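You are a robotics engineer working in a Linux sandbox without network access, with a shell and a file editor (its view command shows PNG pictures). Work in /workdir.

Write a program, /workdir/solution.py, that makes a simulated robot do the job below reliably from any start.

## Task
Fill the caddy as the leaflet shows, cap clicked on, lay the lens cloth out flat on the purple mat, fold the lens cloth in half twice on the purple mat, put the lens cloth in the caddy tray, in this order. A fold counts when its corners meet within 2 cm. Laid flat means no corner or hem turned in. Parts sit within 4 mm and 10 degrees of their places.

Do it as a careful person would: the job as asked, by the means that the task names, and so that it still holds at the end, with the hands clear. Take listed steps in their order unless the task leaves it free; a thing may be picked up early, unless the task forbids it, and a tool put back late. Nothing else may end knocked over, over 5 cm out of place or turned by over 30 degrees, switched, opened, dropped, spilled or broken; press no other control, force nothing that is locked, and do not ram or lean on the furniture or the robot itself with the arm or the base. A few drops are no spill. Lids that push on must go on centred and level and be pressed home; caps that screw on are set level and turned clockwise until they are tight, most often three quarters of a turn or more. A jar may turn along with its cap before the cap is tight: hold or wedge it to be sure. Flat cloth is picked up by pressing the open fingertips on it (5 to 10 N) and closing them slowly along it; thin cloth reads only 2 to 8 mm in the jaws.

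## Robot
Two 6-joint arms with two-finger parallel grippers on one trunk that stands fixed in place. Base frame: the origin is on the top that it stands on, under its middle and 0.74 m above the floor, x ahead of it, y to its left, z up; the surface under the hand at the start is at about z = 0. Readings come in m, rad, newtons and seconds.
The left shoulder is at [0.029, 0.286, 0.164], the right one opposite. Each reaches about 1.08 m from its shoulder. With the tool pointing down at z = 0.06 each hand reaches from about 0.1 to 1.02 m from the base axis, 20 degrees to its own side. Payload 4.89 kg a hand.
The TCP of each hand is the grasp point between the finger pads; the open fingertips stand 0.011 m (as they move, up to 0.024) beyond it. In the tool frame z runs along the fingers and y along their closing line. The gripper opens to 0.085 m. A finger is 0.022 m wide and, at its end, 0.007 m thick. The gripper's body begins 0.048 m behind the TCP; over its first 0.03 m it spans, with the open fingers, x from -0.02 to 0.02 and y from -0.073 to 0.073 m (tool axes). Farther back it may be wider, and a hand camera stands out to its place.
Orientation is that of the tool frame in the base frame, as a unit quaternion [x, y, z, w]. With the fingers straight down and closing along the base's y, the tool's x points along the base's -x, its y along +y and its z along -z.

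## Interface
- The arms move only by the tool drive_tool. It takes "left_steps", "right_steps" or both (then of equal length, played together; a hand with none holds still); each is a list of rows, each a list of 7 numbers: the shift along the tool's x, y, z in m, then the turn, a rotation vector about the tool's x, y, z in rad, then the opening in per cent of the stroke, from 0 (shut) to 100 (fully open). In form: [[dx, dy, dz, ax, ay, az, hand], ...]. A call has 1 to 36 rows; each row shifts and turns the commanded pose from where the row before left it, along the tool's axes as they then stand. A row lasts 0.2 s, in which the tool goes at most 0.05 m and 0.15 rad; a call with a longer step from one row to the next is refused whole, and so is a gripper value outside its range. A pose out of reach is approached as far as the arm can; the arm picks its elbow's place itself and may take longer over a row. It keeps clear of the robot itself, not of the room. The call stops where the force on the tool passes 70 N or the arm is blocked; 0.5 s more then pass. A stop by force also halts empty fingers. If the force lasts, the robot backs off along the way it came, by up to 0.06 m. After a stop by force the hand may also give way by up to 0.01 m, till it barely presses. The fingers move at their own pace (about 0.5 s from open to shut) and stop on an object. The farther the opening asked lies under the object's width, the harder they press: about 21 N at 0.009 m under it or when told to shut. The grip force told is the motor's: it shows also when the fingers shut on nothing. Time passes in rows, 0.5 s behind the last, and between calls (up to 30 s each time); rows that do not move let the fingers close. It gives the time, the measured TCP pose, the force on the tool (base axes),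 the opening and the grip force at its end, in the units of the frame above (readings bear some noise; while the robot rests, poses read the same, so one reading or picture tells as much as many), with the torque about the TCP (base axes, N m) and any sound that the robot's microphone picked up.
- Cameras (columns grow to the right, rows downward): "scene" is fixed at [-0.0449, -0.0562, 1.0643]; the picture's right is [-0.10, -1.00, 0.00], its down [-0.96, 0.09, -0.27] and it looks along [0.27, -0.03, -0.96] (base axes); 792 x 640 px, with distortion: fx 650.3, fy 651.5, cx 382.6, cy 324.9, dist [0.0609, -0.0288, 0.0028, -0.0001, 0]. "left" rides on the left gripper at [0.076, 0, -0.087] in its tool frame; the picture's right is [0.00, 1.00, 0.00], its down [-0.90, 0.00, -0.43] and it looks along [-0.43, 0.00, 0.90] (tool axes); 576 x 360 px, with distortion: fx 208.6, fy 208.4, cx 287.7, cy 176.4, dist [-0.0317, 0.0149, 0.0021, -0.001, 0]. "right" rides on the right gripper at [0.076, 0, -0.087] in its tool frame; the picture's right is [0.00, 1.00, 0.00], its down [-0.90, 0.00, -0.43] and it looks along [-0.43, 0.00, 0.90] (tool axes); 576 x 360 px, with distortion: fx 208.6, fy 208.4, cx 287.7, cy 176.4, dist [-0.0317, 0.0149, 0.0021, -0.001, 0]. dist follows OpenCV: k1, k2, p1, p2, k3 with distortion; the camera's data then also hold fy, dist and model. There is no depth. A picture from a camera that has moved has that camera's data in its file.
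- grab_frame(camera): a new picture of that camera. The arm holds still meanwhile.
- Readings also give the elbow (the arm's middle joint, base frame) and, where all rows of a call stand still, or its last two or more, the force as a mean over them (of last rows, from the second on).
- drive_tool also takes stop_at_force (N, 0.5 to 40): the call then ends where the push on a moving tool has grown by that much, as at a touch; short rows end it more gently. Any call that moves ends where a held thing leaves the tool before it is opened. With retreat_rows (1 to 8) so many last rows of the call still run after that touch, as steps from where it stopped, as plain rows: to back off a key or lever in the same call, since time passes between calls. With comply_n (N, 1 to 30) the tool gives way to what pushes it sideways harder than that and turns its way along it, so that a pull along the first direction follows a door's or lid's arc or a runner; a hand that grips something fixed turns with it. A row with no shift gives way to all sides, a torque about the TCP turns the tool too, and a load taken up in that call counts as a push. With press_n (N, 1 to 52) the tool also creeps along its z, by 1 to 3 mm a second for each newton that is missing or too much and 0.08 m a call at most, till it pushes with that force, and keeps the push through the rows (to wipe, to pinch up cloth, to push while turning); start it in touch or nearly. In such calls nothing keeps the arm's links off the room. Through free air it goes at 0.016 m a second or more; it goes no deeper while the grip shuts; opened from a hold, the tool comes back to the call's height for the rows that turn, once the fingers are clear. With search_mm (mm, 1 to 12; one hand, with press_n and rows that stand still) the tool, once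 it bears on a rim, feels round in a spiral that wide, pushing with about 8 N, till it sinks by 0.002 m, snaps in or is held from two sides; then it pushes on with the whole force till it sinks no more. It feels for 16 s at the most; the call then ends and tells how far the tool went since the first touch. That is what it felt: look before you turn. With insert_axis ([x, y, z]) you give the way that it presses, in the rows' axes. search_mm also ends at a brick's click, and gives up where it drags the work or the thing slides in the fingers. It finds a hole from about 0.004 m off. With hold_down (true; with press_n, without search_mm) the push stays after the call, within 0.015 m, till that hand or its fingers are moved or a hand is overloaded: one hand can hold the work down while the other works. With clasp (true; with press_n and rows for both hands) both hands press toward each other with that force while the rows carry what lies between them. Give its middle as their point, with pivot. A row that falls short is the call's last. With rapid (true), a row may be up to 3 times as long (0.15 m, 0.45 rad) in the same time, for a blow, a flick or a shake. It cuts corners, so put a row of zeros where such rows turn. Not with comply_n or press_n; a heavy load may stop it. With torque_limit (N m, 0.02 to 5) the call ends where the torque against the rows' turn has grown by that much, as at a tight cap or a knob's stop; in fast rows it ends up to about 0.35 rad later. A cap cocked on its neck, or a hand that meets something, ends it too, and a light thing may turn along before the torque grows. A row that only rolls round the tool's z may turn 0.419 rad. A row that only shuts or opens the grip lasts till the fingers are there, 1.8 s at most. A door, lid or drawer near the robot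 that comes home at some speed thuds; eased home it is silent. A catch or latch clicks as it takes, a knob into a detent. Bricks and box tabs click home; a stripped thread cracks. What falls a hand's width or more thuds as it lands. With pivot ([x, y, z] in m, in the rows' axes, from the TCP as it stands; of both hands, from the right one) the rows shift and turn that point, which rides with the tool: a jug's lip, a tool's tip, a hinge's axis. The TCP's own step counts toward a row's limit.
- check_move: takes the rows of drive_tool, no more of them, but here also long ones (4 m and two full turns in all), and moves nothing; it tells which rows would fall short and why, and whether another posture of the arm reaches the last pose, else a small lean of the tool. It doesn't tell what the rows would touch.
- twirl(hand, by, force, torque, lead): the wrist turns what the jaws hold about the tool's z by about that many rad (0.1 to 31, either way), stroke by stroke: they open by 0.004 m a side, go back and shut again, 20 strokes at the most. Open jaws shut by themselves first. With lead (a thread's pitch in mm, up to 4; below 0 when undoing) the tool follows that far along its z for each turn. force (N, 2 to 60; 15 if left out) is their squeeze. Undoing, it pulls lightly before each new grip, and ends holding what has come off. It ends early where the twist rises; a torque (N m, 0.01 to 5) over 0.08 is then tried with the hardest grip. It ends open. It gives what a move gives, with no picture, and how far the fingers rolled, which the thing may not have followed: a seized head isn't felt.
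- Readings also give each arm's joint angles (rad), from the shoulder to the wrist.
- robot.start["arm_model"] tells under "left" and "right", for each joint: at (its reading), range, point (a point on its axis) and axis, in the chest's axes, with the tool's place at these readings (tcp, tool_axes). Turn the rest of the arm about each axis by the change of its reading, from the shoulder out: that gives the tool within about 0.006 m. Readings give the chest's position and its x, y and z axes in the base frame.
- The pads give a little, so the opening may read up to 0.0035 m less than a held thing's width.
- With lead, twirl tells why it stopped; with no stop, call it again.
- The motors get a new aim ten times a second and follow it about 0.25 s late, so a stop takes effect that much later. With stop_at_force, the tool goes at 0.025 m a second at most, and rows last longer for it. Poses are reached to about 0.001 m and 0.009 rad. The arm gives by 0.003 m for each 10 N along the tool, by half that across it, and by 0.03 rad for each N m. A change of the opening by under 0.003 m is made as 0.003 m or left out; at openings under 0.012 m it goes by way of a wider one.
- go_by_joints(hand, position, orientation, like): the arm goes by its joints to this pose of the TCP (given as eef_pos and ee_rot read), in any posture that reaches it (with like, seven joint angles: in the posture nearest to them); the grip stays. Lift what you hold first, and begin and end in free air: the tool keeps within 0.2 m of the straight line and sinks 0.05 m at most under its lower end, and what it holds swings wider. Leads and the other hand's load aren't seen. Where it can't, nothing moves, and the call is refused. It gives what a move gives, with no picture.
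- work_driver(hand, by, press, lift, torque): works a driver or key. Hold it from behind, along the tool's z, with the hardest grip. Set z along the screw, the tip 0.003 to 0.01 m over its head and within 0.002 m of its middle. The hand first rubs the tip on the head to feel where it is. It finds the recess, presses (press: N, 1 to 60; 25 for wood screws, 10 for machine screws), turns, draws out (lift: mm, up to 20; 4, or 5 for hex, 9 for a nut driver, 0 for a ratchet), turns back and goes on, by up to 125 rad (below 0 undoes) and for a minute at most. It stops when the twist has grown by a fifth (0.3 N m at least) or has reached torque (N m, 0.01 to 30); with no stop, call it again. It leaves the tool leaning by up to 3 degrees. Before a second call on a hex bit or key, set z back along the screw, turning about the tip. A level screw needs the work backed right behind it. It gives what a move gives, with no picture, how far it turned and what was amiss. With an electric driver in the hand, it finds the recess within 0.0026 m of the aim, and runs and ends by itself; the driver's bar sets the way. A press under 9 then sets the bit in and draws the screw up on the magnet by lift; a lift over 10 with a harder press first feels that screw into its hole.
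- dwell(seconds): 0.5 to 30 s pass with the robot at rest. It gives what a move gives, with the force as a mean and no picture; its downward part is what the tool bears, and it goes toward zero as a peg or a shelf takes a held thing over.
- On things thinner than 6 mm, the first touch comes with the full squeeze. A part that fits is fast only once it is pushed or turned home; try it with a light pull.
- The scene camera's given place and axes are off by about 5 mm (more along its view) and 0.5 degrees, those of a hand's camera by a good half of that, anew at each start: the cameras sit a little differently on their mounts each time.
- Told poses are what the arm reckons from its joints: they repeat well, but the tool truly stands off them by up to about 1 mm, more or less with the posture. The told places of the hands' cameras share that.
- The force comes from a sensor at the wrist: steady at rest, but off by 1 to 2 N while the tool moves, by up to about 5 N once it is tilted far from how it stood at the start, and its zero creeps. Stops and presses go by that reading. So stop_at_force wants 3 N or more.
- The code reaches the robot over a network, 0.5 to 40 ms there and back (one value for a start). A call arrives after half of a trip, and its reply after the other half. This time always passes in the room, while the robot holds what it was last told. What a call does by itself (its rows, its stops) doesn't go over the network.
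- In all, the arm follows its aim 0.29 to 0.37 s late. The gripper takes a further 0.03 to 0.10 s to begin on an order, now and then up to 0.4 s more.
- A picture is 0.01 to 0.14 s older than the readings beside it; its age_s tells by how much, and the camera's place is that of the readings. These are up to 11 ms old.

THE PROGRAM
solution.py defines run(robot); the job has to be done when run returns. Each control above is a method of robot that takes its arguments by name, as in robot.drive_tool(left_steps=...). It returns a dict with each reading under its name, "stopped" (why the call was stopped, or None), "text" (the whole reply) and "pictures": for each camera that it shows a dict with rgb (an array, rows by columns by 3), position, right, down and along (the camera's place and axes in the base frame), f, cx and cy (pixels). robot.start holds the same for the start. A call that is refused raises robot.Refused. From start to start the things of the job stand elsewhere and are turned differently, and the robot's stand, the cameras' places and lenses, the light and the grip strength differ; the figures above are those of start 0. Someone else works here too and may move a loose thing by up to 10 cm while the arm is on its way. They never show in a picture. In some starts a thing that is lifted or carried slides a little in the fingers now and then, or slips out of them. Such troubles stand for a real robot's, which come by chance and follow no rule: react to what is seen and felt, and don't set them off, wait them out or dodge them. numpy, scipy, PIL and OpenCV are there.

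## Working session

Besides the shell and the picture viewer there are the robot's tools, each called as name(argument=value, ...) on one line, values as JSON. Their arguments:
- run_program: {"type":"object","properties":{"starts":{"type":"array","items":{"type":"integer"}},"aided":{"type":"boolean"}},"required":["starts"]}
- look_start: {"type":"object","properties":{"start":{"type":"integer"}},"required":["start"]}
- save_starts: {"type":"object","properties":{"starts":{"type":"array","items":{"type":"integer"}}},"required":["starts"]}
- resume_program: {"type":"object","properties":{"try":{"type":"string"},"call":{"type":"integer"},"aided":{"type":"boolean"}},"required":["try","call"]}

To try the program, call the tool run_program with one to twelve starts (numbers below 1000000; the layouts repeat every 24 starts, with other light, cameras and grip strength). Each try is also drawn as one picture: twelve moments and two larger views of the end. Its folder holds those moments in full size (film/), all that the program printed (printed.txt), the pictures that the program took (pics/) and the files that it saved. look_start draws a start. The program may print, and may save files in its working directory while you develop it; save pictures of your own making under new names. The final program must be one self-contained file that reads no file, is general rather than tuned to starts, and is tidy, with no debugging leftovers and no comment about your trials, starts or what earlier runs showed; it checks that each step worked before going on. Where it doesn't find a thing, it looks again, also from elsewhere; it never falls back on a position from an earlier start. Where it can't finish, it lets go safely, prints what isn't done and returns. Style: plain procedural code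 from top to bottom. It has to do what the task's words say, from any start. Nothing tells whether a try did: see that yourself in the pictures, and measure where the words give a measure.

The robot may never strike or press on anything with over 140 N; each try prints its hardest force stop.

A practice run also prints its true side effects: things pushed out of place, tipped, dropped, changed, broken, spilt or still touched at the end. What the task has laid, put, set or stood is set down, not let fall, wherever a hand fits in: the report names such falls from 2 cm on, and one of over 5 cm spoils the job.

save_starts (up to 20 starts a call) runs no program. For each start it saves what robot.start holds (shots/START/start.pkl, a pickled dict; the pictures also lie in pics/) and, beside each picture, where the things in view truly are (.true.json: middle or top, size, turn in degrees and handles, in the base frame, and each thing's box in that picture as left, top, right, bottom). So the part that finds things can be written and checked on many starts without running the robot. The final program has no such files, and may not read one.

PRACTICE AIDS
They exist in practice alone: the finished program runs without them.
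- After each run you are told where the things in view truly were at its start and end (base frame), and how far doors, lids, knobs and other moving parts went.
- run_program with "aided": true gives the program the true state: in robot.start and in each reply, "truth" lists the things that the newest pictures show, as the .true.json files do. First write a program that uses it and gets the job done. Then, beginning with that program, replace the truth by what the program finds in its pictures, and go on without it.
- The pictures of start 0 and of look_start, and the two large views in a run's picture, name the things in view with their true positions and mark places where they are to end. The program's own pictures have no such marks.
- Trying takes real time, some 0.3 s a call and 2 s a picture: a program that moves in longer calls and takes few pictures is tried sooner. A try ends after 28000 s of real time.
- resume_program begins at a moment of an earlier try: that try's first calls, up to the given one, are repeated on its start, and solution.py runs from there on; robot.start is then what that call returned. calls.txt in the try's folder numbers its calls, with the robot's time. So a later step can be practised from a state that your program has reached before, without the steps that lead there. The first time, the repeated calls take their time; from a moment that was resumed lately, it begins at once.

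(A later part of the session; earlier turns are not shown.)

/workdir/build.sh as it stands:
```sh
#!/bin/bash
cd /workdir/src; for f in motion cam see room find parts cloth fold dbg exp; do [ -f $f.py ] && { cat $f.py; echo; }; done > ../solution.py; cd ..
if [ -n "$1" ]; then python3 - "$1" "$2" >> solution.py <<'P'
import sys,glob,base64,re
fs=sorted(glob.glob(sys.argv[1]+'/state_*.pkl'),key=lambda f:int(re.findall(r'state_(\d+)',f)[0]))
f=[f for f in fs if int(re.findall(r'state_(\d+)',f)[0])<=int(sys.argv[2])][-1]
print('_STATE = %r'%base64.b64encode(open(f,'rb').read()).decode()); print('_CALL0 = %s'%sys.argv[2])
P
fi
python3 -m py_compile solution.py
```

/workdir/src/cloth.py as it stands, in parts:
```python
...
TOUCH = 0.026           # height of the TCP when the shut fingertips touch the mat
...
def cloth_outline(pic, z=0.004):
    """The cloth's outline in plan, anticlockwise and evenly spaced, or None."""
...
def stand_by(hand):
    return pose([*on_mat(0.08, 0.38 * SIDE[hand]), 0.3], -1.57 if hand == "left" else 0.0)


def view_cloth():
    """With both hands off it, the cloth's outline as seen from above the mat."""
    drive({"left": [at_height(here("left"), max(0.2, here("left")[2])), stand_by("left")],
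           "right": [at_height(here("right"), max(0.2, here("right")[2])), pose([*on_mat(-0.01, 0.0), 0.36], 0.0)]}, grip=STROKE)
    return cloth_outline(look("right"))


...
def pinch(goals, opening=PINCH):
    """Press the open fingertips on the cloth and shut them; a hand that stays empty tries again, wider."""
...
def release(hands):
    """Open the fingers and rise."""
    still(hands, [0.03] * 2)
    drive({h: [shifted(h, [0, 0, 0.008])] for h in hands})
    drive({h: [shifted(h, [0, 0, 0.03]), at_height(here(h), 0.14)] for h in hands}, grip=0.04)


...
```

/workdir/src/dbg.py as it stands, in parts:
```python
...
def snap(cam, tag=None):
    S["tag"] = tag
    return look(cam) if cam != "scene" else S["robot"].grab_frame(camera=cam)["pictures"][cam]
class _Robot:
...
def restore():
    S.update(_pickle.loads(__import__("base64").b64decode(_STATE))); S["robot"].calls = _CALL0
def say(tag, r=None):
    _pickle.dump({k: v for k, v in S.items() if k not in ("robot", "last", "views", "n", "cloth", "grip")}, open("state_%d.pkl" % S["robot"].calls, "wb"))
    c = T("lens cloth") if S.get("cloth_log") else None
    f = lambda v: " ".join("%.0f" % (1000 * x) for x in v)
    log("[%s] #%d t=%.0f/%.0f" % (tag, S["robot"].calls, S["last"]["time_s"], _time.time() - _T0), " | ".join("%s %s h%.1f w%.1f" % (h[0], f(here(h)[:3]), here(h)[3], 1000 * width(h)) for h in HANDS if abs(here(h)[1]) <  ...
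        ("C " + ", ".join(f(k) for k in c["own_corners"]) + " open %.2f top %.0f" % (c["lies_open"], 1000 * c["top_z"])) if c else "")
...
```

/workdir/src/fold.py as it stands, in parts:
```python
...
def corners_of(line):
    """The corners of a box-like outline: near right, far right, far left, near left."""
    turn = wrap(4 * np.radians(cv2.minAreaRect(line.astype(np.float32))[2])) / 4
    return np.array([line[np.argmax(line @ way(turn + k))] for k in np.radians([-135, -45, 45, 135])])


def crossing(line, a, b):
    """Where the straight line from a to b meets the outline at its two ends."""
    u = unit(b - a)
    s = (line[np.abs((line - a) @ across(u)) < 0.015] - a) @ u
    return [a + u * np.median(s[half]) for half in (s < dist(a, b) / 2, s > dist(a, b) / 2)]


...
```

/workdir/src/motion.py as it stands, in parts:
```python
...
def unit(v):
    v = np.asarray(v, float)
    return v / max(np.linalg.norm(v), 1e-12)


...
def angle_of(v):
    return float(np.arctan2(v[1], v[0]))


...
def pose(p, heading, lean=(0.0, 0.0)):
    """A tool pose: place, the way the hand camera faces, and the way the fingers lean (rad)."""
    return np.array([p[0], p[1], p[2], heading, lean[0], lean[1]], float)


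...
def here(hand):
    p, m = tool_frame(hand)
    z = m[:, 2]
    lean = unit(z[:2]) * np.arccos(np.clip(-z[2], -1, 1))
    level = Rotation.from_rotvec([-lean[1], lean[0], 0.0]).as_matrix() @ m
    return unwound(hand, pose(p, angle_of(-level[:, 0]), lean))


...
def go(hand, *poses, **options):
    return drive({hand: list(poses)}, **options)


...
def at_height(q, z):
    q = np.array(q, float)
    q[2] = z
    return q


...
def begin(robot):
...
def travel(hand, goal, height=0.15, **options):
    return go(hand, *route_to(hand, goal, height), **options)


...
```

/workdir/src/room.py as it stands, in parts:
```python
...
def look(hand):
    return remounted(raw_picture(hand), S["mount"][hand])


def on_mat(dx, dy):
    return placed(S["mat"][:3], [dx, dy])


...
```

```bash
cd /workdir && cat src/see.py src/room.py
```

```text
def remounted(pic, mount):
    """The picture with its camera's place and axes corrected by a shift and a turn in the camera's axes."""
    axes = camera_axes(pic)
    right, down, along = Rotation.from_rotvec(mount[3:]).as_matrix().T @ axes
    return {**pic, "position": np.asarray(pic["position"]) + mount[:3] @ axes,
            "right": right, "down": down, "along": along}


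def in_sight(pixels):
    """Which pixels of a hand camera lie in the picture and beside the open fingers."""
    u, v = np.abs(pixels[..., 0] - 288), pixels[..., 1]
    limit = np.where(u < 50, 280, 194 + 0.5 * np.maximum(0, u - 100))
    return (u < 284) & (v > 3) & (v < limit)


# ---------------------------------------------------------------- colours

def channels(pic, blur=0.8):
    return cv2.split(cv2.GaussianBlur(pic["rgb"] * pic.get("gain", np.ones(3, np.float32)), (0, 0), blur) + 4)


def grey_gain(pic):
    """The gain of each channel that makes the bare table grey."""
    c = pic["rgb"][:200].reshape(-1, 3).astype(np.float32) + 1
    pale = (c.max(1) < 1.5 * c.min(1)) & (c[:, 1] > 0.97 * np.sqrt(c[:, 0] * c[:, 2])) & (c[:, 1] > 70)
    return np.median(c[pale, 1:2] / c[pale], axis=0) if pale.any() else np.ones(3, np.float32)


def purple(pic):
    r, g, b = channels(pic)
    return ((g < 0.9 * np.sqrt(r * b)) & (b > 1.05 * r) & (r > 0.88 * g) & (g > 35)).astype(np.float32)


def teal(pic):
    r, g, b = channels(pic)
    return ((r < 0.75 * g) & (b > 0.9 * g) & (b < 1.3 * g) & (g > 30)).astype(np.float32)


def yellow(pic):
    r, g, b = channels(pic)
    return ((b < 0.48 * np.minimum(r, 1.15 * g)) & (g > 35) & (g > 0.76 * r)).astype(np.float32)


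def green(pic):
    r, g, b = channels(pic, 0.6)
    return np.clip((g / np.maximum(r, b) - 1.06) / 0.2, 0, 1) * (g > 30)


def blue(pic):
    r, g, b = channels(pic, 0.6)
    return np.clip((b / r - 1.16) / 0.4, 0, 1) * (g > r + 0.12 * (b - r)) * (g < r + 0.65 * (b - r)) * (b > 30)


def largest(mask):
    labels, count = ndimage.label(mask)
    return labels == 1 + np.argmax(np.bincount(labels.ravel())[1:]) if count else mask


def outline_of(mask, grid):
    contours = cv2.findContours(mask.astype(np.uint8), cv2.RETR_EXTERNAL, cv2.CHAIN_APPROX_NONE)[0]
    c = max(contours, key=len)[:, 0]
    return grid[c[:, 1], c[:, 0]]


# ---------------------------------------------------------------- fitting edges

def placed(place, points):
    """Points given in a thing's own axes, in the base frame; place is x, y and turn."""
    u = way(place[2])
    points = np.asarray(points, float)
    return place[:2] + points[..., :1] * u + points[..., 1:2] * across(u)


def box_edge(middle, size, margin, gap):
    """Points on a rectangle's sides, with their outward normals."""
    points, normals = [], []
    for axis in (0, 1):
        run = np.arange(margin - size[1 - axis] / 2, size[1 - axis] / 2 - margin + 1e-9, gap)
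        for sign in (-1, 1):
            n = np.eye(2)[axis] * sign
            points.append(middle + n * size[axis] / 2 + run[:, None] * np.eye(2)[1 - axis])
            normals.append(np.tile(n, (len(run), 1)))
    return np.vstack(points), np.vstack(normals)


def ring_edge(middle, diameter):
    normals = way(np.linspace(0, 2 * np.pi, 24, endpoint=False)).T
    return middle + normals * diameter / 2, normals


def edge_pixels(pic, image, points, normals, z, reach):
    """Where the image falls most steeply along each normal, and whether that is a clear edge."""
    steps = np.linspace(-reach, reach, 41)
    line = points[:, None] + steps[:, None] * normals[:, None]
    level = np.broadcast_to(np.reshape(z, (-1, 1)), line.shape[:2])
    pixels = project(pic, np.dstack([line, level]))
    fall = -ndimage.gaussian_filter1d(sample(image, pixels), 1.5, axis=1, order=1, mode="nearest")
    peak = fall.max(1)
    weight = np.maximum(fall - 0.6 * peak[:, None], 0) * (np.abs(np.arange(41) - fall.argmax(1)[:, None]) < 8)
    offset = (weight @ steps) / np.maximum(weight.sum(1), 1e-9)
    seen = in_sight(pixels).all(1)
    clear = seen & (np.abs(offset) < 0.8 * reach) & (peak > 0.3 * np.percentile(np.append(peak[seen], 0), 75))
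    return project(pic, np.c_[points + offset[:, None] * normals, level[:, 0]]), clear


def edge_misses(pic, pixels, points, normals, z):
    """How far, in pixels, the seen edge lies from the model's."""
    r = rays(pic, pixels)
    depth = (z - pic["position"][2]) / r[:, 2]
    hits = pic["position"][:2] + r[:, :2] * depth[:, None]
    return ((hits - points) * normals).sum(1) * pic["f"] / depth
# ---------------------------------------------------------------- the mat and the caddy

MAT_TOP = 0.002


def mat_edge(mat):
    """The mat's border; mat is x, y, turn, length and width."""
    points, normals = box_edge(np.zeros(2), np.ones(2), 0.06, 0.04)
    return placed(mat[:3], points * mat[3:5]), placed(mat[:3] * [0, 0, 1], normals)


def rough_box(pic, mask, z):
    """Middle, turn and sides of the rectangle round the largest patch of a colour, or None."""
    grid = plan_grid((0.35, -0.2), (0.4, 0.7), 0.004)
    patch = largest(ndimage.binary_opening(from_above(pic, mask, grid, z) > 0.5, iterations=2))
    if patch.sum() * 0.004 ** 2 < 0.01:
        return None
    middle, size, turn = cv2.minAreaRect(outline_of(patch, grid).astype(np.float32))
    quarters = int(np.round(turn / 90))
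    return np.array([*middle, np.radians(turn - 90 * quarters), *(size[::-1] if quarters % 2 else size)])


def calibrate(views, mat):
    """Fit the mat and the mounts of both hand cameras to the mat's border in all the views."""
    def parts(x):
        return x[:5], dict(zip(HANDS, x[5:].reshape(2, 6)))

    def misses(x):
        mat, mounts = parts(x)
        points, normals = mat_edge(mat)
        out = [edge_misses(remounted(pic, mounts[hand]), pixels[ok], points[ok], normals[ok], z[ok]) / 0.4
               for (hand, pic), (pixels, ok, z) in zip(views, found)]
        return np.concatenate(out + [x[5:] / np.tile([0.004] * 3 + [0.006] * 3, 2)])

    x = np.concatenate([mat, S["mount"]["left"], S["mount"]["right"]])
    for reach in (0.02, 0.009, 0.006):
        mat, mounts = parts(x)
        points, normals = mat_edge(mat)
        found = []
        for hand, raw in views:
            pic = remounted(raw, mounts[hand])
            r, g, b = channels(pic, 0.6)
            z = np.where(((pic["position"][:2] - points) * normals).sum(1) > 0, 0.0, MAT_TOP)
            found.append((*edge_pixels(pic, 0.35 * r + 0.65 * b - 1.1 * g, points, normals, z, reach), z))
        fit = least_squares(misses, x, loss="cauchy", x_scale=0.001)
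        x = fit.x
    S["mat"], S["mount"] = parts(x)
    return float(np.median(np.abs(fit.fun)) * 0.4)


CADDY_SIZE = np.array([0.252, 0.196])
CADDY_TOP = 0.02
TRAY = np.array([-0.028, 0.0])
TRAY_SIDE = 0.182
SEATS = {"brush": np.array([0.094, -0.002]), "tube": np.array([0.094, -0.075]), "bottle": np.array([0.094, 0.075])}


def fit_place(pic, place, edges, reaches):
    """Move a flat model till its edges lie on the picture's; gives the place and the share of edges that fit.

    Each edge is an image that falls outward across it, points, normals, and its heights
    where it faces the camera and where it faces away."""
    for reach in reaches:
        found = []
        for image, points, normals, facing_z, away_z in edges:
            outward = placed(place * [0, 0, 1], normals)
            z = np.where(((pic["position"][:2] - placed(place, points)) * outward).sum(1) > 0, facing_z, away_z)
            pixels, ok = edge_pixels(pic, image, placed(place, points), outward, z, reach)
            found.append((pixels[ok], points[ok], outward[ok], z[ok]))
        pixels, points, outward, z = (np.concatenate(part) for part in zip(*found))
        if len(z) < 12:
            return place, 0.0
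        start = place

        def misses(x):
            return np.append(edge_misses(pic, pixels, placed(x, points), outward, z), (x - start) * [20, 20, 2])

        place = least_squares(misses, start, loss="cauchy", f_scale=0.5, x_scale=0.001).x
    return place, float(np.mean(np.abs(misses(place)[:-3]) < 1.2))


def fit_caddy(pic, place):
    """The caddy's place from its border, its tray and the rims of its empty holes."""
    r, g, b = channels(pic, 0.6)
    border = [(g - r, *box_edge(np.zeros(2), CADDY_SIZE, 0.015, 0.008), 0.0, CADDY_TOP)]
    place = fit_place(pic, place, border, (0.016, 0.008, 0.005))[0]
    rims = {"tube": ring_edge(SEATS["tube"], 0.0232), "bottle": ring_edge(SEATS["bottle"], 0.0314),
            "brush": box_edge(SEATS["brush"], np.array([0.016, 0.104]), 0.004, 0.004),
            "tray": box_edge(TRAY, np.full(2, TRAY_SIDE), 0.008, 0.006)}
    inner = [(-np.log(g), *rim, CADDY_TOP, CADDY_TOP) for name, rim in rims.items() if name not in S["done"]]
    return fit_place(pic, place, border + inner, (0.0035, 0.0025))


def find_caddy(pic):
    """Note the caddy's place if the picture shows all of it."""
    box = rough_box(pic, teal(pic), CADDY_TOP / 2)
    if box is None or np.any(np.abs(box[3:] - CADDY_SIZE) > 0.025):
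        return False
    S["caddy"] = fit_caddy(pic, box[:3])[0]
    return True


def raw_picture(hand):
    pic = S["robot"].grab_frame(camera=hand)["pictures"][hand]
    if hand not in S["gain"]:
        S["gain"][hand] = grey_gain(pic)
    return {**pic, "gain": S["gain"][hand]}


def look(hand):
    return remounted(raw_picture(hand), S["mount"][hand])


def on_mat(dx, dy):
    return placed(S["mat"][:3], [dx, dy])


def find_mat():
    """Find the mat and the caddy, and calibrate both hand cameras on the mat."""
    park("left")
    for x, y in ((0.36, -0.12), (0.4, -0.4), (0.36, 0.15), (0.46, -0.2)):
        travel("right", pose([x, y, 0.4], 0.0), 0.3)
        first = raw_picture("right")
        mat = rough_box(first, purple(first), MAT_TOP)
        if mat is not None and min(mat[3:]) > 0.3:
            break
    else:
        raise Trouble("the purple mat was not found")
    S["mat"] = mat
    views = [("right", first)]
    for dx, dy, z, heading in ((0.0, -0.02, 0.28, -1.57), (0.12, -0.12, 0.12, 0.0), (0.12, 0.14, 0.12, 1.57), (0.0, 0.0, 0.28, 1.57)):
        travel("right", pose([*on_mat(dx, dy), z], heading), 0.12)
        views.append(("right", raw_picture("right")))
    if calibrate(views, mat) > 0.5:
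        raise Trouble("the mat's border does not fit the pictures")
    S["views"] = views
    if not any(find_caddy(remounted(raw, S["mount"]["right"])) for _, raw in views):
        search_caddy()


def search_caddy():
    for dx, dy in ((0.0, -0.25), (0.05, -0.15), (0.05, -0.35)):
        travel("right", pose([*on_mat(dx, dy), 0.36], 0.0), 0.2)
        if find_caddy(look("right")):
            return
    raise Trouble("the caddy was not found")
```

```bash
cd /workdir && cat src/find.py src/parts.py
```

```text
# ---------------------------------------------------------------- finding the parts

# radius, height, and for the upright parts their coloured bands (colour, from z, to z)
PARTS = {
    "brush": {"radius": 0.0065, "height": 0.013, "grasp": 0.027},
    "tube": {"radius": 0.011, "height": 0.072, "grasp": 0.066, "bands": [(green, 0.005, 0.021), (green, 0.053, 0.063)]},
    "bottle": {"radius": 0.015, "height": 0.099, "grasp": 0.07, "bands": [(blue, 0.051, 0.063)]},
    "cap": {"radius": 0.011, "height": 0.025, "grasp": 0.028, "bands": [(blue, 0.002, 0.025)]},
}


def upright_sightings(pic, name, foot=0.0):
    """Places where a patch of the picture has the colour and the size of the part's band."""
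    radius, found = PARTS[name]["radius"], []
    for colour, low, high in PARTS[name]["bands"]:
        weight = colour(pic)
        labels, count = ndimage.label(weight > 0)
        patches = np.arange(1, count + 1)
        areas = ndimage.sum(weight, labels, patches)
        middles = np.reshape(ndimage.center_of_mass(weight, labels, patches), (-1, 2))[:, ::-1]
        keep = (areas > 6) & in_sight(middles)
        for area, ray in zip(areas[keep], rays(pic, middles[keep])):
            if ray[2] > -0.2:
                continue
            depth = (foot + (low + high) / 2 - pic["position"][2]) / ray[2]
            slant = unit(ray)
            face = 2 * radius * (high - low) * np.linalg.norm(slant[:2])
            xy = pic["position"][:2] + ray[:2] * depth
            if high < PARTS[name]["height"]:
                xy += 0.95 * radius * unit(ray[:2])
            else:
                face -= np.pi * radius ** 2 * slant[2]
            size = area / (face * (pic["f"] / depth) ** 2 * np.linalg.norm(ray))
            if 0.4 < size < 1.7:
                found.append(np.array([*xy, size]))
    return found


def brush_sightings(pic, middle, half, foot=0.0):
    """Places and turns of a dark bar with a tan tip."""
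    cell = 0.002
    grid = plan_grid(middle, half, cell)
    pixels = project(pic, np.dstack([grid, np.full(grid.shape[:2], foot + 0.008)]))
    r, g, b = (sample(c, pixels, 1.0) for c in channels(pic, 0.6))
    seen = in_sight(pixels)
    bright = ndimage.maximum_filter(cv2.blur(np.maximum(g, b), (3, 3)), 15)
    dark = seen * np.clip((0.62 - np.maximum.reduce([r, g, b]) / bright) / 0.15, 0, 1)
    tan = seen * np.clip((r / b - 1.25) / 0.3, 0, 1) * (r > 1.15 * g)
    cells = np.argwhere((cv2.blur(dark, (3, 3)) > 0.7) & (ndimage.maximum_filter(tan, 45) > 0.5))
    turns = np.radians(np.arange(0, 360, 6))

    def mean_of(image, alongs, acrosses):
        spots = np.array([[placed(np.array([0, 0, turn]), [s, t]) for s in alongs for t in acrosses] for turn in turns])
        index = cells[:, None, None] + np.round(spots / cell).astype(int) + 32
        return np.pad(image, 32)[index[..., 0], index[..., 1]].mean(-1)

    handle, tip = np.linspace(-0.047, 0.019, 7), (0.036, 0.041, 0.046)
    score = (0.7 * (mean_of(dark, handle, (-0.003, 0.003)) - mean_of(dark, handle[::2], (-0.017, 0.017)) / 2
                    - mean_of(dark, (-0.058, 0.028), (0.0,)) / 2)
             + 0.3 * (mean_of(tan, tip, (-0.003, 0.003)) - mean_of(tan, tip, (-0.015, 0.015)) / 2))
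    found = []
    for i in sorted(np.flatnonzero(score.max(1) > 0.86), key=lambda i: -score[i].max()):
        if all(dist(grid[tuple(cells[i])], other[:2]) > 0.04 for other in found):
            found.append(np.array([*grid[tuple(cells[i])], turns[score[i].argmax()], score[i].max()]))
    return found


def fit_brush(pic, place, foot=0.0):
    """The brush's place from the edges of its dark handle."""
    points, normals = box_edge(np.array([-0.014, 0.0]), np.array([0.072, 0.013]), 0.003, 0.002)
    ferrule = normals[:, 0] > 0.5
    edge = (-channels(pic, 0.6)[1], points, normals, foot + np.where(ferrule, 0.013, 0.002), foot + np.where(ferrule, 0.013, 0.011))
    return fit_place(pic, place, [edge], (0.005, 0.003))


def sightings(pic, name, middle, half, foot=0.0):
    if name == "brush":
        return brush_sightings(pic, middle, half, foot)
    return [s for s in upright_sightings(pic, name, foot) if np.all(np.abs(s[:2] - middle) < half)]


def sight_near(pic, name, xy, within, foot=0.0):
    """The part's place in the picture, if it is within that distance of xy."""
    seen = [s for s in sightings(pic, name, xy, (within + 0.07,) * 2, foot) if dist(s[:2], xy) < within]
    if not seen:
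        return None
    nearest = min(seen, key=lambda s: dist(s[:2], xy))
    if name == "brush":
        place, share = fit_brush(pic, nearest[:3], foot)
        return place if share > 0.5 else None
    return np.array([*np.mean([s[:2] for s in seen if dist(s[:2], nearest[:2]) < 0.006], axis=0), 0.0])


def agreed_place(name, views):
    """The place at which the most views show the part, if at least two do."""
    best, place = 1.0, None
    for guess in (s for view in views for s in view):
        alike = [min(view, key=lambda s: dist(s[:2], guess[:2])) for view in views if view]
        alike = [s for s in alike if dist(s[:2], guess[:2]) < 0.009]
        support = sum(min(s[-1], 1.0) for s in alike)
        if len(alike) > 1 and support > best:
            best, place = support, np.array([*np.mean([s[:2] for s in alike], axis=0), guess[2] * (name == "brush")])
    return place


def cloth_cells(pic, z=0.015, cell=0.003):
    """Places in plan that the picture shows covered by the cloth."""
    grid = plan_grid((0.25, -0.1), (0.5, 0.65), cell)
    return grid[largest(from_above(pic, yellow(pic), grid, z) > 0.5)]


def survey_stands():
    """Poses to look from: first across the table beside the mat, then down on the cloth, then from the other sides."""
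    for dx, dy, heading in ((0.17, 0.04, 1.57), (0.02, 0.04, 1.57), (-0.12, 0.1, 1.75)):
        yield pose([*on_mat(dx, dy), 0.25], heading, 0.4 * way(heading))
    if len(S["cloth"]):
        middle = S["cloth"].mean(0)
        for heading, shift in ((2.6, (0.05, 0.0)), (1.6, (0.07, 0.03)), (2.0, (0.09, -0.02))):
            yield pose([*(middle + shift), 0.2], heading)
    for dx, dy, heading in ((0.1, 0.18, 1.0), (0.1, 0.3, -1.57), (-0.1, 0.3, -1.57), (0.05, 0.0, 0.0), (0.0, -0.05, -1.57)):
        yield pose([*on_mat(dx, dy), 0.25], heading, 0.3 * way(heading))


def survey(names):
    """Look over the table, from more places if need be, till the parts are found; gives those that are not."""
    park("left")
    views, missing, S["cloth"] = {name: [] for name in names}, list(names), []
    for count, stand in enumerate(survey_stands()):
        if count >= 3 and shortfall({"right": route_to("right", stand, 0.2)}):
            continue
        travel("right", stand, 0.2, grip=STROKE)
        pic = look("right")
        if count == 2:
            S["cloth"] = cloth_cells(pic)
        for name in missing:
            views[name].append([s for s in sightings(pic, name, on_mat(-0.05, 0.0), (0.38, 0.46))
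                                if all(dist(s[:2], seat_of(done)[:2]) > 0.04 for done in S["done"])])
        if count >= 2:
            found = {name: agreed_place(name, views[name]) for name in missing}
            S["parts"].update({name: place for name, place in found.items() if place is not None})
            missing = [name for name, place in found.items() if place is None]
            if not missing:
                break
    return missing
# ---------------------------------------------------------------- filling the caddy

CARRY = 0.19            # a carried part passes over all the others at this height
FLOORS = {"brush": 0.0155, "tube": 0.004, "bottle": 0.004, "cap": 0.0815}


def jaw_opening(name):
    return 2 * PARTS[name]["radius"] + 0.013


def hand_clearance(q, opening, name=None):
    """The least gap in plan between the hand at this pose and the parts other than the named one."""
    half = opening / 2
    # each block of the hand: height of its underside over the TCP, reach back and ahead, half width
    blocks = [(-0.024, -0.012, 0.012, half + 0.012), (0.008, -0.02, 0.02, half + 0.034),
              (0.04, -0.04, 0.04, half + 0.036), (0.068, -0.1, 0.04, 0.04)]
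    gap = 0.015
    for other, place in S["parts"].items():
        if other == name:
            continue
        spine = placed(place, [[s, 0.0] for s in (np.linspace(-0.045, 0.045, 7) if other == "brush" else [0.0])])
        s, t = (spine - q[:2]) @ way(q[3]), np.abs((spine - q[:2]) @ across(way(q[3])))
        for under, back, ahead, side in blocks:
            if q[2] + under < PARTS[other]["height"] + 0.003:
                out = np.c_[np.maximum(back - s, s - ahead), t - side]
                apart = np.linalg.norm(np.maximum(out, 0), axis=1) + np.minimum(out.max(1), 0)
                gap = min(gap, apart.min() - PARTS[other]["radius"])
    return gap


def cloth_under_fingers(q, name):
    """The share of the fingers' landing places that the cloth covers."""
    if q[2] > 0.06 or not len(S["cloth"]):
        return 0.0
    s, t = (S["cloth"] - q[:2]) @ way(q[3]), (S["cloth"] - q[:2]) @ across(way(q[3]))
    return np.sum((np.abs(s) < 0.013) & (np.abs(t) < jaw_opening(name) / 2 + 0.01)) * 0.003 ** 2 / (0.026 * 0.034)


def grasp_pose(name, place, heading, along=0.0):
    return pose([*placed(place, [along, 0.0]), PARTS[name]["grasp"]], heading)


def viewing_pose(name, grasp):
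    back = {"brush": 0.0, "cap": -0.02}.get(name, 0.03)
    return pose([*(grasp[:2] - back * way(grasp[3])), 0.14], grasp[3])


def choose_grasp(hand, name):
    """The heading and the point along the part with the most room, among those that the arm can take."""
    place = S["parts"][name]
    if name == "brush":
        options = [(place[2] + turn, along) for turn in (0.0, np.pi) for along in (-0.01, 0.005, -0.025)]
    else:
        options = [(heading, 0.0) for heading in np.radians(np.arange(0, 360, 15))]

    def merit(option):
        q = grasp_pose(name, place, *option)
        return (hand_clearance(q, jaw_opening(name), name) - 0.03 * cloth_under_fingers(q, name)
                - 0.001 * abs(roll_of(hand, q)) - 0.1 * abs(option[1] + 0.01))

    for option in sorted(options, key=merit, reverse=True):
        q = grasp_pose(name, place, *option)
        if abs(roll_of(hand, q)) < ROLL_RANGE - 0.1 and not shortfall(
                {hand: route_to(hand, viewing_pose(name, q), 0.14) + [at_height(q, 0.14), q, at_height(q, CARRY)]}):
            return option
    return None


def holds(hand, name):
    return abs(width(hand) - 2 * PARTS[name]["radius"]) < 0.004


def hover_over(hand, name):
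    """Come over the part and follow it if it has been moved; gives the grasp pose, or None."""
    park(OTHER[hand])
    option = None
    for _ in range(5):
        old, option = S["parts"][name], option or choose_grasp(hand, name)
        if option is None:
            return None
        travel(hand, viewing_pose(name, grasp_pose(name, old, *option)), 0.14, grip=STROKE)
        pic = look(hand)
        place = sight_near(pic, name, old[:2], 0.13, S["feet"].get(name, 0.0))
        debug_part(name, old, place)
        if place is None:
            del S["parts"][name]
            return None
        S["parts"][name], S["cloth"] = place, cloth_cells(pic)
        q = grasp_pose(name, place, option[0] + place[2] - old[2], option[1])
        if dist(place[:2], old[:2]) > 0.008 or abs(wrap(place[2] - old[2])) > 0.15:
            option = None
        elif cloth_under_fingers(q, name) < 0.1 or (better := choose_grasp(hand, name)) in (option, None):
            return q
        else:
            option = better
    return q if option else None


def take(hand, name):
    """Pick the part up; gives how it sits in the hand (ahead, slid down, turn), or None."""
    q = hover_over(hand, name)
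    if q is None:
        return None
    foot = S["feet"].pop(name, 0.0)
    q[2] += foot
    log("clearance %.3f cloth %.2f" % (hand_clearance(q, jaw_opening(name), name), cloth_under_fingers(q, name)))
    go(hand, at_height(q, 0.14), at_height(q, q[2] + 0.015), grip=jaw_opening(name))
    go(hand, q, step=0.01)
    still([hand], [0.0, 0.0])
    say("shut")
    if holds(hand, name):
        place = None if name == "brush" else sight_near(look(hand), name, S["parts"][name][:2], 0.02, foot)
        place = S["parts"][name] if place is None else place
        debug_part(name, S["parts"][name], place)
        q = here(hand)
        go(hand, at_height(q, q[2] + 0.025), at_height(q, CARRY))
        if holds(hand, name):
            return np.array([(place[:2] - q[:2]) @ way(q[3]), 0.0, np.pi * np.round((place[2] - q[3]) / np.pi)])
    let_go(hand, name)
    return None


def let_go(hand, name):
    still([hand], [jaw_opening(name)] * 2)
    go(hand, shifted(hand, [0, 0, 0.02]), at_height(here(hand), max(0.15, here(hand)[2] + 0.04)))


def pose_for(name, held, place, foot):
    """The hand's pose that puts the part that it holds at this place."""
    heading = place[2] - held[2] * (name == "brush")
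    return pose([*(place[:2] - held[0] * way(heading)), foot + PARTS[name]["grasp"] + held[1]], heading)


def slide_in_hand(pic, hand, name, held):
    """How far an upright part has slid down in the fingers since it was taken."""
    q = here(hand)
    axis = q[:2] + held[0] * way(q[3])
    best, slide = 0.004, 0.0
    for drop in np.arange(0.0, 0.02, 0.002) if name != "brush" else []:
        place = sight_near(pic, name, axis, 0.015, q[2] - PARTS[name]["grasp"] - drop)
        if place is not None and dist(place[:2], axis) < best:
            best, slide = dist(place[:2], axis), drop
    return slide


def set_aside(hand, name, held):
    """Stand the held part on the mat, where both hands reach it."""
    spots = [on_mat(dx, dy) for dy in (0.1, 0.0) for dx in (0.03, 0.12, -0.06)]
    spot = next(s for s in spots if all(dist(s, p[:2]) > 0.08 for n, p in S["parts"].items() if n != name))
    place = np.array([*spot, -np.pi / 2 * SIDE[hand] + held[2] * (name == "brush")])
    q = pose_for(name, held, place, MAT_TOP)
    travel(hand, at_height(q, q[2] + 0.02), CARRY)
    go(hand, at_height(q, q[2] - 0.003), step=0.004, stop_at_force=3.0)
    let_go(hand, name)
    S["parts"][name] = place * [1, 1, name == "brush"]


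def seat_of(name):
    turn = S["caddy"][2] - np.pi / 2 * (name == "brush")
    return np.array([*placed(S["caddy"], SEATS["bottle" if name == "cap" else name]), turn])


def view_caddy(turn=0.0):
    """A picture of the row of seats from in front of it, with the caddy's place brought up to date."""
    for _ in range(3):
        travel("right", pose([*placed(S["caddy"], [0.13, 0.036 * np.sin(turn)]), 0.15], S["caddy"][2] + turn), CARRY)
        pic = look("right")
        place, share = fit_caddy(pic, S["caddy"])
        log("caddy", np.round(place, 4), "%.2f" % share)
        if share > 0.6:
            S["caddy"] = place
            return pic
        search_caddy()
    raise Trouble("the caddy's seats were not found")


def put_in(name, held):
    """Bring the held part over its seat and lower it in; tells whether it went down all the way."""
    pic = view_caddy(-np.pi / 2 - held[2] if name == "brush" else 0.0)
    held[1] = slide_in_hand(pic, "right", name, held)
    log("slide", held)
    rim = FLOORS["bottle"] + PARTS["bottle"]["height"] if name == "cap" else CADDY_TOP
    q = pose_for(name, held, seat_of(name), FLOORS[name])
    sunk = q[2] + {"brush": 0.003, "cap": 0.016}.get(name, 0.007)
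    for _ in range(2):
        travel("right", pose_for(name, held, seat_of(name), rim + 0.014), 0.15)
        if not holds("right", name):
            return False
        say("down", go("right", at_height(q, q[2] - 0.004), step=0.004, stop_at_force=4.0))
        if name == "cap" and here("right")[2] < sunk:
            still(["right"], [0.0] * 4, press_n=14)
        elif here("right")[2] > sunk:
            touched = here("right")[2]
            say("search", still(["right"], [0.0] * 3, press_n=8, search_mm=4))
            if here("right")[2] < touched - 0.012:
                return True
        if here("right")[2] < sunk:
            return True
    return False


def sits_well(name):
    pic = view_caddy()
    seat = seat_of(name)
    place = sight_near(pic, name, seat[:2], 0.03, FLOORS[name])
    log("sits", name, None if place is None else np.round(1000 * (place - seat)[:2], 1))
    if place is None:
        return False
    S["parts"][name], S["feet"][name] = place, FLOORS[name]
    if name == "brush":
        return dist(place[:2], seat[:2]) < 0.003 and abs(wrap(place[2] - seat[2])) < 0.05
    return dist(place[:2], seat[:2]) < 0.007


def press_cap():
    """Press the cap home with the shut fingertips; tells whether it was heard to snap."""
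    top = pose([*seat_of("cap")[:2], FLOORS["cap"] + PARTS["cap"]["height"] + 0.024], S["caddy"][2])
    travel("right", at_height(top, top[2] + 0.02), 0.16, grip=0.0)
    still(["right"], [0.0])
    go("right", at_height(top, top[2] + 0.003), step=0.01)
    for push in (25, 38, 50):
        say("press", still(["right"], [0.0] * 7, press_n=push))
        if S["snapped"]:
            break
    go("right", at_height(top, 0.17))
    return S["snapped"]


def fill_caddy():
    survey(list(PARTS))
    say("surveyed")
    for name in PARTS:
        for attempt in range(6):
            if name not in S["parts"] and survey([name]):
                raise Trouble(f"the {name} was not found")
            hand = "right" if in_reach("right", S["parts"][name]) else "left"
            held = take(hand, name)
            S["snapped"] = False
            if held is None:
                continue
            if hand == "right" and put_in(name, held):
                let_go(hand, name)
                S["done"].append(name)
                if name == "cap":
                    press_cap()
                if sits_well(name):
                    break
                S["done"].remove(name)
            elif holds(hand, name):
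                set_aside(hand, name, held)
        else:
            raise Trouble(f"the {name} could not be put in its place")
```

```bash
cd /workdir && cat dev.py mont.py multi.sh plan.py crop.py; ls runs | tail -30; du -sh runs; df -h . | tail -1
```

```text
import pickle,glob,sys,os,json
for _f in ('motion','cam','see','room','find'): exec(open(f'src/{_f}.py').read())
def load(d,tag):
    return pickle.load(open(sorted(glob.glob(f'{d}/v*{tag}*.pkl'))[0],'rb'))
def tr(t,name):
    for x in t or []:
        if x['name']==name: return x
def runs(p): return sorted(glob.glob(f'runs/{p}_*'),key=lambda f:int(f.split('start')[-1].split('_')[0]))
def show(ims,cols,name='view/a.png'):
    ims=list(ims); H=max(i.shape[0] for i in ims); W=max(i.shape[1] for i in ims)
    out=[]
    for i in ims:
        if i.ndim==2: i=np.dstack([i]*3)
        c=np.zeros((H,W,3),np.uint8); c[:i.shape[0],:i.shape[1]]=np.clip(i,0,255); out.append(c)
    while len(out)%cols: out.append(np.zeros((H,W,3),np.uint8))
    cv2.imwrite(name,np.vstack([np.hstack(out[i:i+cols]) for i in range(0,len(out),cols)])[:,:,::-1])
NM={'brush':'dust brush','tube':'swab tube','bottle':'mist bottle','cap':'mist bottle cap'}
def pics(d,tag=''):
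    for f in sorted(glob.glob(f'{d}/v*{tag}*.pkl')):
        p,t,r=pickle.load(open(f,'rb'))
        yield os.path.basename(f)[1:-4],(remounted(p,p['mount']) if p.get('mount') is not None else p),t,r
import sys,glob,pickle,cv2,numpy as np,os
# usage: mont.py run [cols] [scale] [from] [to]
run=sys.argv[1]; cols=int(sys.argv[2]) if len(sys.argv)>2 else 3; sc=float(sys.argv[3]) if len(sys.argv)>3 else 1
d=sorted(glob.glob(f'runs/{run}*'))[0]
fs=sorted(glob.glob(d+'/v*.pkl'))
if len(sys.argv)>4:
    if sys.argv[4][0].isdigit() and len(sys.argv)>5: fs=[f for f in fs if int(sys.argv[4])<=int(os.path.basename(f)[1:4])<=int(sys.argv[5])]
    else: fs=[f for f in fs if any(k in os.path.basename(f) for k in sys.argv[4].split(','))]
W,H=int(576*sc),int(360*sc); ims=[]
for f in fs:
    im=pickle.load(open(f,'rb'))[0]['rgb'][:,:,::-1]
    s=min(W/im.shape[1],H/im.shape[0]); im=cv2.resize(im,(int(im.shape[1]*s),int(im.shape[0]*s)),interpolation=cv2.INTER_AREA if s<1 else cv2.INTER_CUBIC)
    c=np.zeros((H,W,3),np.uint8); c[:im.shape[0],:im.shape[1]]=im[:H,:W]
    cv2.putText(c,os.path.basename(f)[1:-4],(3,14),0,0.5,(0,0,255),1); ims.append(c)
while len(ims)%cols: ims.append(np.zeros((H,W,3),np.uint8))
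cv2.imwrite('view/a.png',np.vstack([np.hstack(ims[i:i+cols]) for i in range(0,len(ims),cols)]))
#!/bin/bash
# multi.sh RUNPREFIX cols scale [filter...] : one montage of all starts of a run
p=$1; shift; rm -f view/r_*
for d in $(ls -d runs/${p}_* | sort -V); do python3 mont.py $(basename $d) "$@" 2>/dev/null && python3 -c "
import cv2
im=cv2.imread('view/a.png'); cv2.putText(im,'$(basename $d | cut -d_ -f2)',(3,40),0,0.7,(255,255,0),2); cv2.imwrite('view/r_$(basename $d).png',im)"; done
python3 -c "
import cv2,glob,numpy as np
ims=[cv2.imread(f) for f in sorted(glob.glob('view/r_*.png'),key=lambda f:int(f.split('start')[-1][:-4].split('_')[0]))]
cv2.imwrite('view/a.png',np.vstack(ims))"
# plan.py RUNPREFIX tag cols [size]: plan views of the cloth with true corners
exec(open('dev.py').read())
ims=[]; size=int(sys.argv[4]) if len(sys.argv)>4 else 380; cols=int(sys.argv[3])
for d in (runs(sys.argv[1]) if '/' not in sys.argv[1] else sys.argv[1].split(',')):
    fs=sorted(glob.glob(d+'/state_*.pkl')); mat=pickle.load(open(fs[-1],'rb'))['mat']
    row=[]
    for n,p,t,r in pics(d,''):
        if not any(k in n for k in sys.argv[2].split(',')): continue
        c=tr(t,'lens cloth'); cell=0.42/size
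        m=mat[:2].copy()
        if 'tray' in n: m+=[-0.05,-0.29]
        g=plan_grid(m,(0.21,0.21),cell)[:size,:size]
        im=from_above(p,p['rgb'],g,0.004).copy()
        if c:
            for k in c['own_corners']:
                ij=((np.array(k[:2])-g[0,0])/cell).astype(int); cv2.circle(im,(int(ij[1]),int(ij[0])),2,(255,0,0),-1)
        cv2.putText(im,d.split('start')[-1]+':'+n[:3]+(' %.2f'%c['lies_open'] if c else ''),(3,14),0,0.5,(255,0,0),1)
        row.append(im)
    if len(sys.argv)>5: row=eval('row['+sys.argv[5]+']')
    while len(row)%cols and '/' not in sys.argv[1]: row.append(np.zeros((size,size,3),np.uint8))
    ims+=row
show(ims,cols)
# crop.py RUN tags cols: zoomed crops between the fingers
exec(open('dev.py').read())
ims=[]
for d in runs(sys.argv[1]):
  for tag in sys.argv[2].split(','):
    for n,p,t,r in pics(d,tag):
        im=cv2.resize(p['rgb'][160:280,228:348],(260,260),interpolation=cv2.INTER_CUBIC); cv2.putText(im,n.split('_')[-1],(3,14),0,0.5,(255,0,0),1); ims.append(im)
show(ims,int(sys.argv[3]))
015_start19
015_start21
015_start23
015_start3
015_start7
016_start3
017_start3
018_start3
019_start3
020_start3
021_start0
021_start13
021_start15
021_start18
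021_start21
021_start22
021_start23
021_start4
021_start5
021_start8
022_start3
023_start3
024_start3
025_start13
026_start13
027_start13
028_start13
029_start13
030_start13
031_start13
1.3G	runs
/dev/vda        252G  2.9G   79G   4% /
```

View /workdir/start0/pics/000_scene.png

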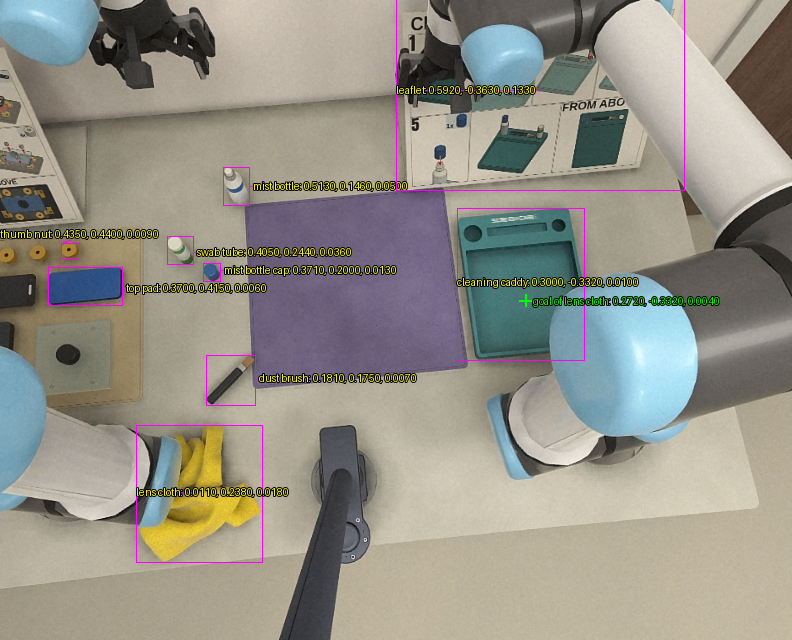

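```bash
cd /workdir && cat runs/031_start13/log.txt | cut -c1-260 | head -40; ls runs/031_start13 | head -50
```

```text
[drawn] #140 t=274/52 l 504 137 58 h-1.6 w14.0 | r 496 -127 58 h-1.6 w14.3  C 254 151 3, 256 -121 3, 515 -140 34, 529 133 3 open 0.95 top 34
[drawn] #145 t=282/97 l 271 149 57 h-1.6 w14.0 | r 269 -118 57 h-1.6 w14.3  C 254 154 3, 254 -124 3, 515 -138 4, 530 130 3 open 0.95 top 16
[view] #147 t=286/108 l 462 388 300 h-1.6 w85.3 | r 371 9 360 h-0.0 w84.8  C 254 154 3, 254 -124 3, 515 -138 4, 530 130 3 open 0.95 top 16
[pinch] #152 t=299/153 l 391 130 47 h-1.6 w2.3 | r 385 -110 46 h-1.6 w2.1  C 269 153 3, 267 -124 3, 507 -136 3, 513 138 3 open 0.89 top 34
[hang] #155 t=303/182 l 476 149 170 h-1.6 w2.3 | r 476 -92 171 h-1.6 w2.1  C 479 164 19, 478 -110 28, 490 -112 25, 480 157 21 open 0.10 top 158
[laid] #156 t=307/214 l 307 149 31 h-1.6 w2.3 | r 306 -92 31 h-1.6 w2.3  C 432 165 3, 423 -112 4, 431 -113 4, 431 160 5 open 0.50 top 19
[view] #161 t=314/241 l 461 390 300 h-1.6 w85.3 | r 372 8 360 h-0.0 w85.3  C 432 165 3, 424 -111 5, 431 -112 4, 432 160 5 open 0.51 top 20
width 0.1351
[drawn] #168 t=330/295 l 325 105 57 h-1.6 w14.0 | r 320 -46 57 h1.5 w14.0  C 432 165 3, 423 -111 8, 425 -110 8, 423 160 5 open 0.50 top 17
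[view] #170 t=334/305 l 462 388 301 h-1.6 w85.3 | r 370 9 360 h-0.0 w85.3  C 432 165 3, 423 -111 8, 425 -110 8, 423 160 5 open 0.50 top 17
width 0.1331
[pinch] #178 t=362/395 l 421 25 48 h-3.2 w2.1 | r 313 30 46 h-0.0 w2.1  C 429 164 4, 419 -111 7, 428 -92 4, 424 144 5 open 0.48 top 33
[hang] #181 t=365/421 l 414 -62 170 h-3.1 w2.1 | r 306 -60 170 h-0.0 w2.1  C 341 23 3, 382 -32 3, 410 -77 26, 404 -40 20 open 0.16 top 158
[laid] #182 t=369/450 l 414 108 31 h-3.1 w2.3 | r 307 110 32 h-0.0 w2.9  C 336 21 3, 370 -40 3, 414 -9 3, 403 -18 3 open 0.29 top 39
[view] #187 t=377/483 l 462 389 300 h-1.6 w85.3 | r 372 10 360 h0.0 w85.3  C 336 21 3, 370 -40 3, 415 -8 3, 404 -17 3 open 0.29 top 36
[end] #189 t=381/492 l 462 389 300 h-1.6 w85.3 | r 328 35 100 h1.6 w85.3  C 336 21 3, 370 -40 3, 415 -8 3, 404 -17 3 open 0.29 top 36
calls.txt
film
film.png
log.txt
pics
printed.txt
solution.py
state_140.pkl
state_145.pkl
state_147.pkl
state_152.pkl
state_155.pkl
state_156.pkl
state_161.pkl
state_168.pkl
state_170.pkl
state_178.pkl
state_181.pkl
state_182.pkl
state_187.pkl
state_189.pkl
v001_right_view_cloth.pkl
v002_right_view_cloth.pkl
v003_left_held.pkl
v004_right_held.pkl
v005_right_view_cloth.pkl
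v006_right_close.pkl
v007_right_view_cloth.pkl
v008_right_close.pkl
v009_left_held.pkl
v010_right_held.pkl
v011_right_view_cloth.pkl
v012_right_close.pkl
```

```bash
cd /workdir && cat > src/exp.py <<'E'
def run(robot):
    begin(_Robot(robot)); restore()
    try:
        line = cloth_outline(look("right"))
        c = corners_of(line)
        crease, edge = crossing(line, (c[0] + c[3]) / 2, (c[1] + c[2]) / 2)
        u = unit(edge - crease)
        q = pose([*(crease + 0.011 * u), TOUCH], angle_of(u))
        travel("right", at_height(q, 0.1), grip=0.04)
        pinch({"right": q}, 0.04)
        go("right", at_height(here("right"), 0.08), step=0.015); snap("right", "low")
        top = pose([*on_mat(-0.02, -0.08), 0.24], 0.0, (-0.6, 0))
        go("right", top, step=0.015, hold=3)
        go("left", pose([*on_mat(-0.02, 0.15), 0.2], -1.57, (0, -0.9))); snap("left", "hang"); snap("right", "hang"); say("hang")
        go("left", stand_by("left"))
        go("right", at_height(top, 0.2), pose([*on_mat(-0.02, 0.09), 0.06], -0.6, (-0.15, 0)), pose([*on_mat(-0.02, 0.12), TOUCH + 0.006], -0.785), step=0.015)
        say("laid")
        release(["right"])
        line = view_cloth(); say("view")
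    except Trouble as e:
        print("TROUBLE", e)
    say("end")
E
./build.sh runs/031_start13 161; grep -n "^16[0-2]" runs/031_start13/calls.txt | cut -c1-150
```

```text
160:160 313.6 s drive_tool
161:161 313.7 s grab_frame
162:162 320.8 s drive_tool
```

resume_program(try="runs/031_start13", call=161, aided=true)

```text
start 13: the program ran to its end; ended at 346 s after 19 calls; force stops 0; side effects: none; picture: runs/032_start13/film.png
truly, at the start (base frame, m): dust brush middle [0.601, 0.299, 0.007], turned 33.0 degrees; swab tube middle [0.399, 0.284, 0.036], turned 16.0 degrees; mist bottle middle [0.251, 0.243, 0.05], turned 100.0 degrees; mist bottle cap middle [0.323, 0.232, 0.013], turned 168.0 degrees; lens cloth middle [0.09, 0.184, 0.017], its own corners [[0.184, 0.16, 0.006], [0.163, 0.239, 0.011], [0.002, 0.163, 0.001], [0.094, 0.082, 0.001]], 26% lying open; purple mat top [0.38, 0.01, 0.002], turned -90.0 degrees; caddy tray top [0.322, -0.282, 0.004], turned -90.0 degrees; leaflet middle [0.645, -0.35, 0.133], turned -90.0 degrees; thumb nut middle [0.485, 0.49, 0.009], turned -90.0 degrees; cleaning caddy middle [0.35, -0.282, 0.01], turned -90.0 degrees; thumb nut middle [0.485, 0.542, 0.009], turned -90.0 degrees; top pad middle [0.42, 0.465, 0.006], turned -90.0 degrees; leaflet middle [0.637, 0.68, 0.133], turned -90.0 degrees; thumb nut middle [0.485, 0.594, 0.009], turned -90.0 degrees; new screen middle [0.42, 0.608, 0.01], turned -90.0 degrees; thumb nut middle [0.485, 0.646, 0.009], turned -90.0 degrees
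truly, at the end (base frame, m): dust brush middle [0.601, 0.299, 0.007], turned 33.0 degrees; swab tube middle [0.399, 0.284, 0.036], turned 16.0 degrees; mist bottle middle [0.251, 0.243, 0.05], turned 100.0 degrees; mist bottle cap middle [0.323, 0.232, 0.013], turned 168.0 degrees; lens cloth middle [0.352, 0.053, 0.016], its own corners [[0.325, -0.03, 0.003], [0.376, -0.032, 0.005], [0.404, -0.019, 0.005], [0.405, -0.003, 0.009]], 21% lying open; purple mat top [0.38, 0.01, 0.002], turned -90.0 degrees; caddy tray top [0.322, -0.282, 0.004], turned -90.0 degrees; top pad middle [0.42, 0.465, 0.006], turned -90.0 degrees; thumb nut middle [0.485, 0.49, 0.009], turned -90.0 degrees; thumb nut middle [0.485, 0.542, 0.009], turned -90.0 degrees; pressure plate middle [0.295, 0.48, 0.02], turned -90.0 degrees; thumb nut middle [0.485, 0.594, 0.009], turned -90.0 degrees; new screen middle [0.42, 0.608, 0.01], turned -90.0 degrees; thumb nut middle [0.485, 0.646, 0.009], turned -90.0 degrees; leaflet middle [0.637, 0.68, 0.133], turned -90.0 degrees; press base middle [0.3, 0.68, 0.035], turned -90.0 degrees
```

```bash
cd /workdir && cut -c1-260 runs/032_start13/log.txt; python3 mont.py 032 3 0.9
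```

```text
[pinch] #167 t=326/257 l 461 390 299 h-1.6 w85.3 | r 312 29 46 h-0.0 w2.3  C 426 162 4, 419 -109 6, 420 -100 5, 422 150 5 open 0.47 top 37
[hang] #173 t=334/311 l 360 158 201 h-1.6 w85.3 | r 360 -70 240 h0.0 w2.3  C 333 -53 45, 364 -75 47, 394 -88 58, 380 -37 62 open 0.14 top 232
[laid] #175 t=341/363 l 462 389 300 h-1.6 w85.3 | r 363 129 33 h-0.8 w2.3  C 325 -30 3, 376 -32 5, 404 -18 8, 404 -3 9 open 0.21 top 48
[view] #180 t=346/388 l 461 389 300 h-1.6 w85.3 | r 371 10 361 h0.0 w85.3  C 325 -30 3, 376 -32 5, 404 -19 5, 405 -3 9 open 0.21 top 44
[end] #180 t=346/388 l 461 389 300 h-1.6 w85.3 | r 371 10 361 h0.0 w85.3  C 325 -30 3, 376 -32 5, 404 -19 5, 405 -3 9 open 0.21 top 44
```

View /workdir/view/a.png

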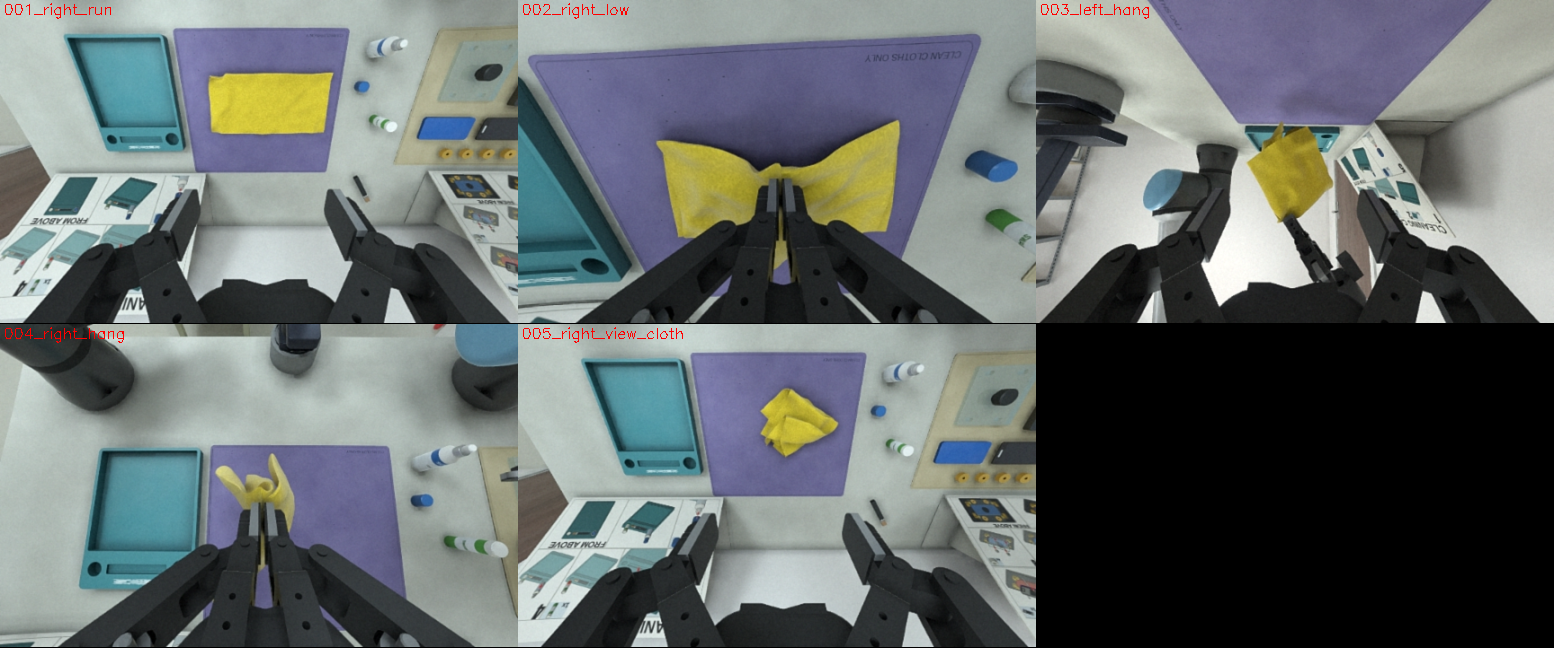

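```bash
cd /workdir; python3 plan.py 021 view_cloth 9 200
```

```text
(no output)
```

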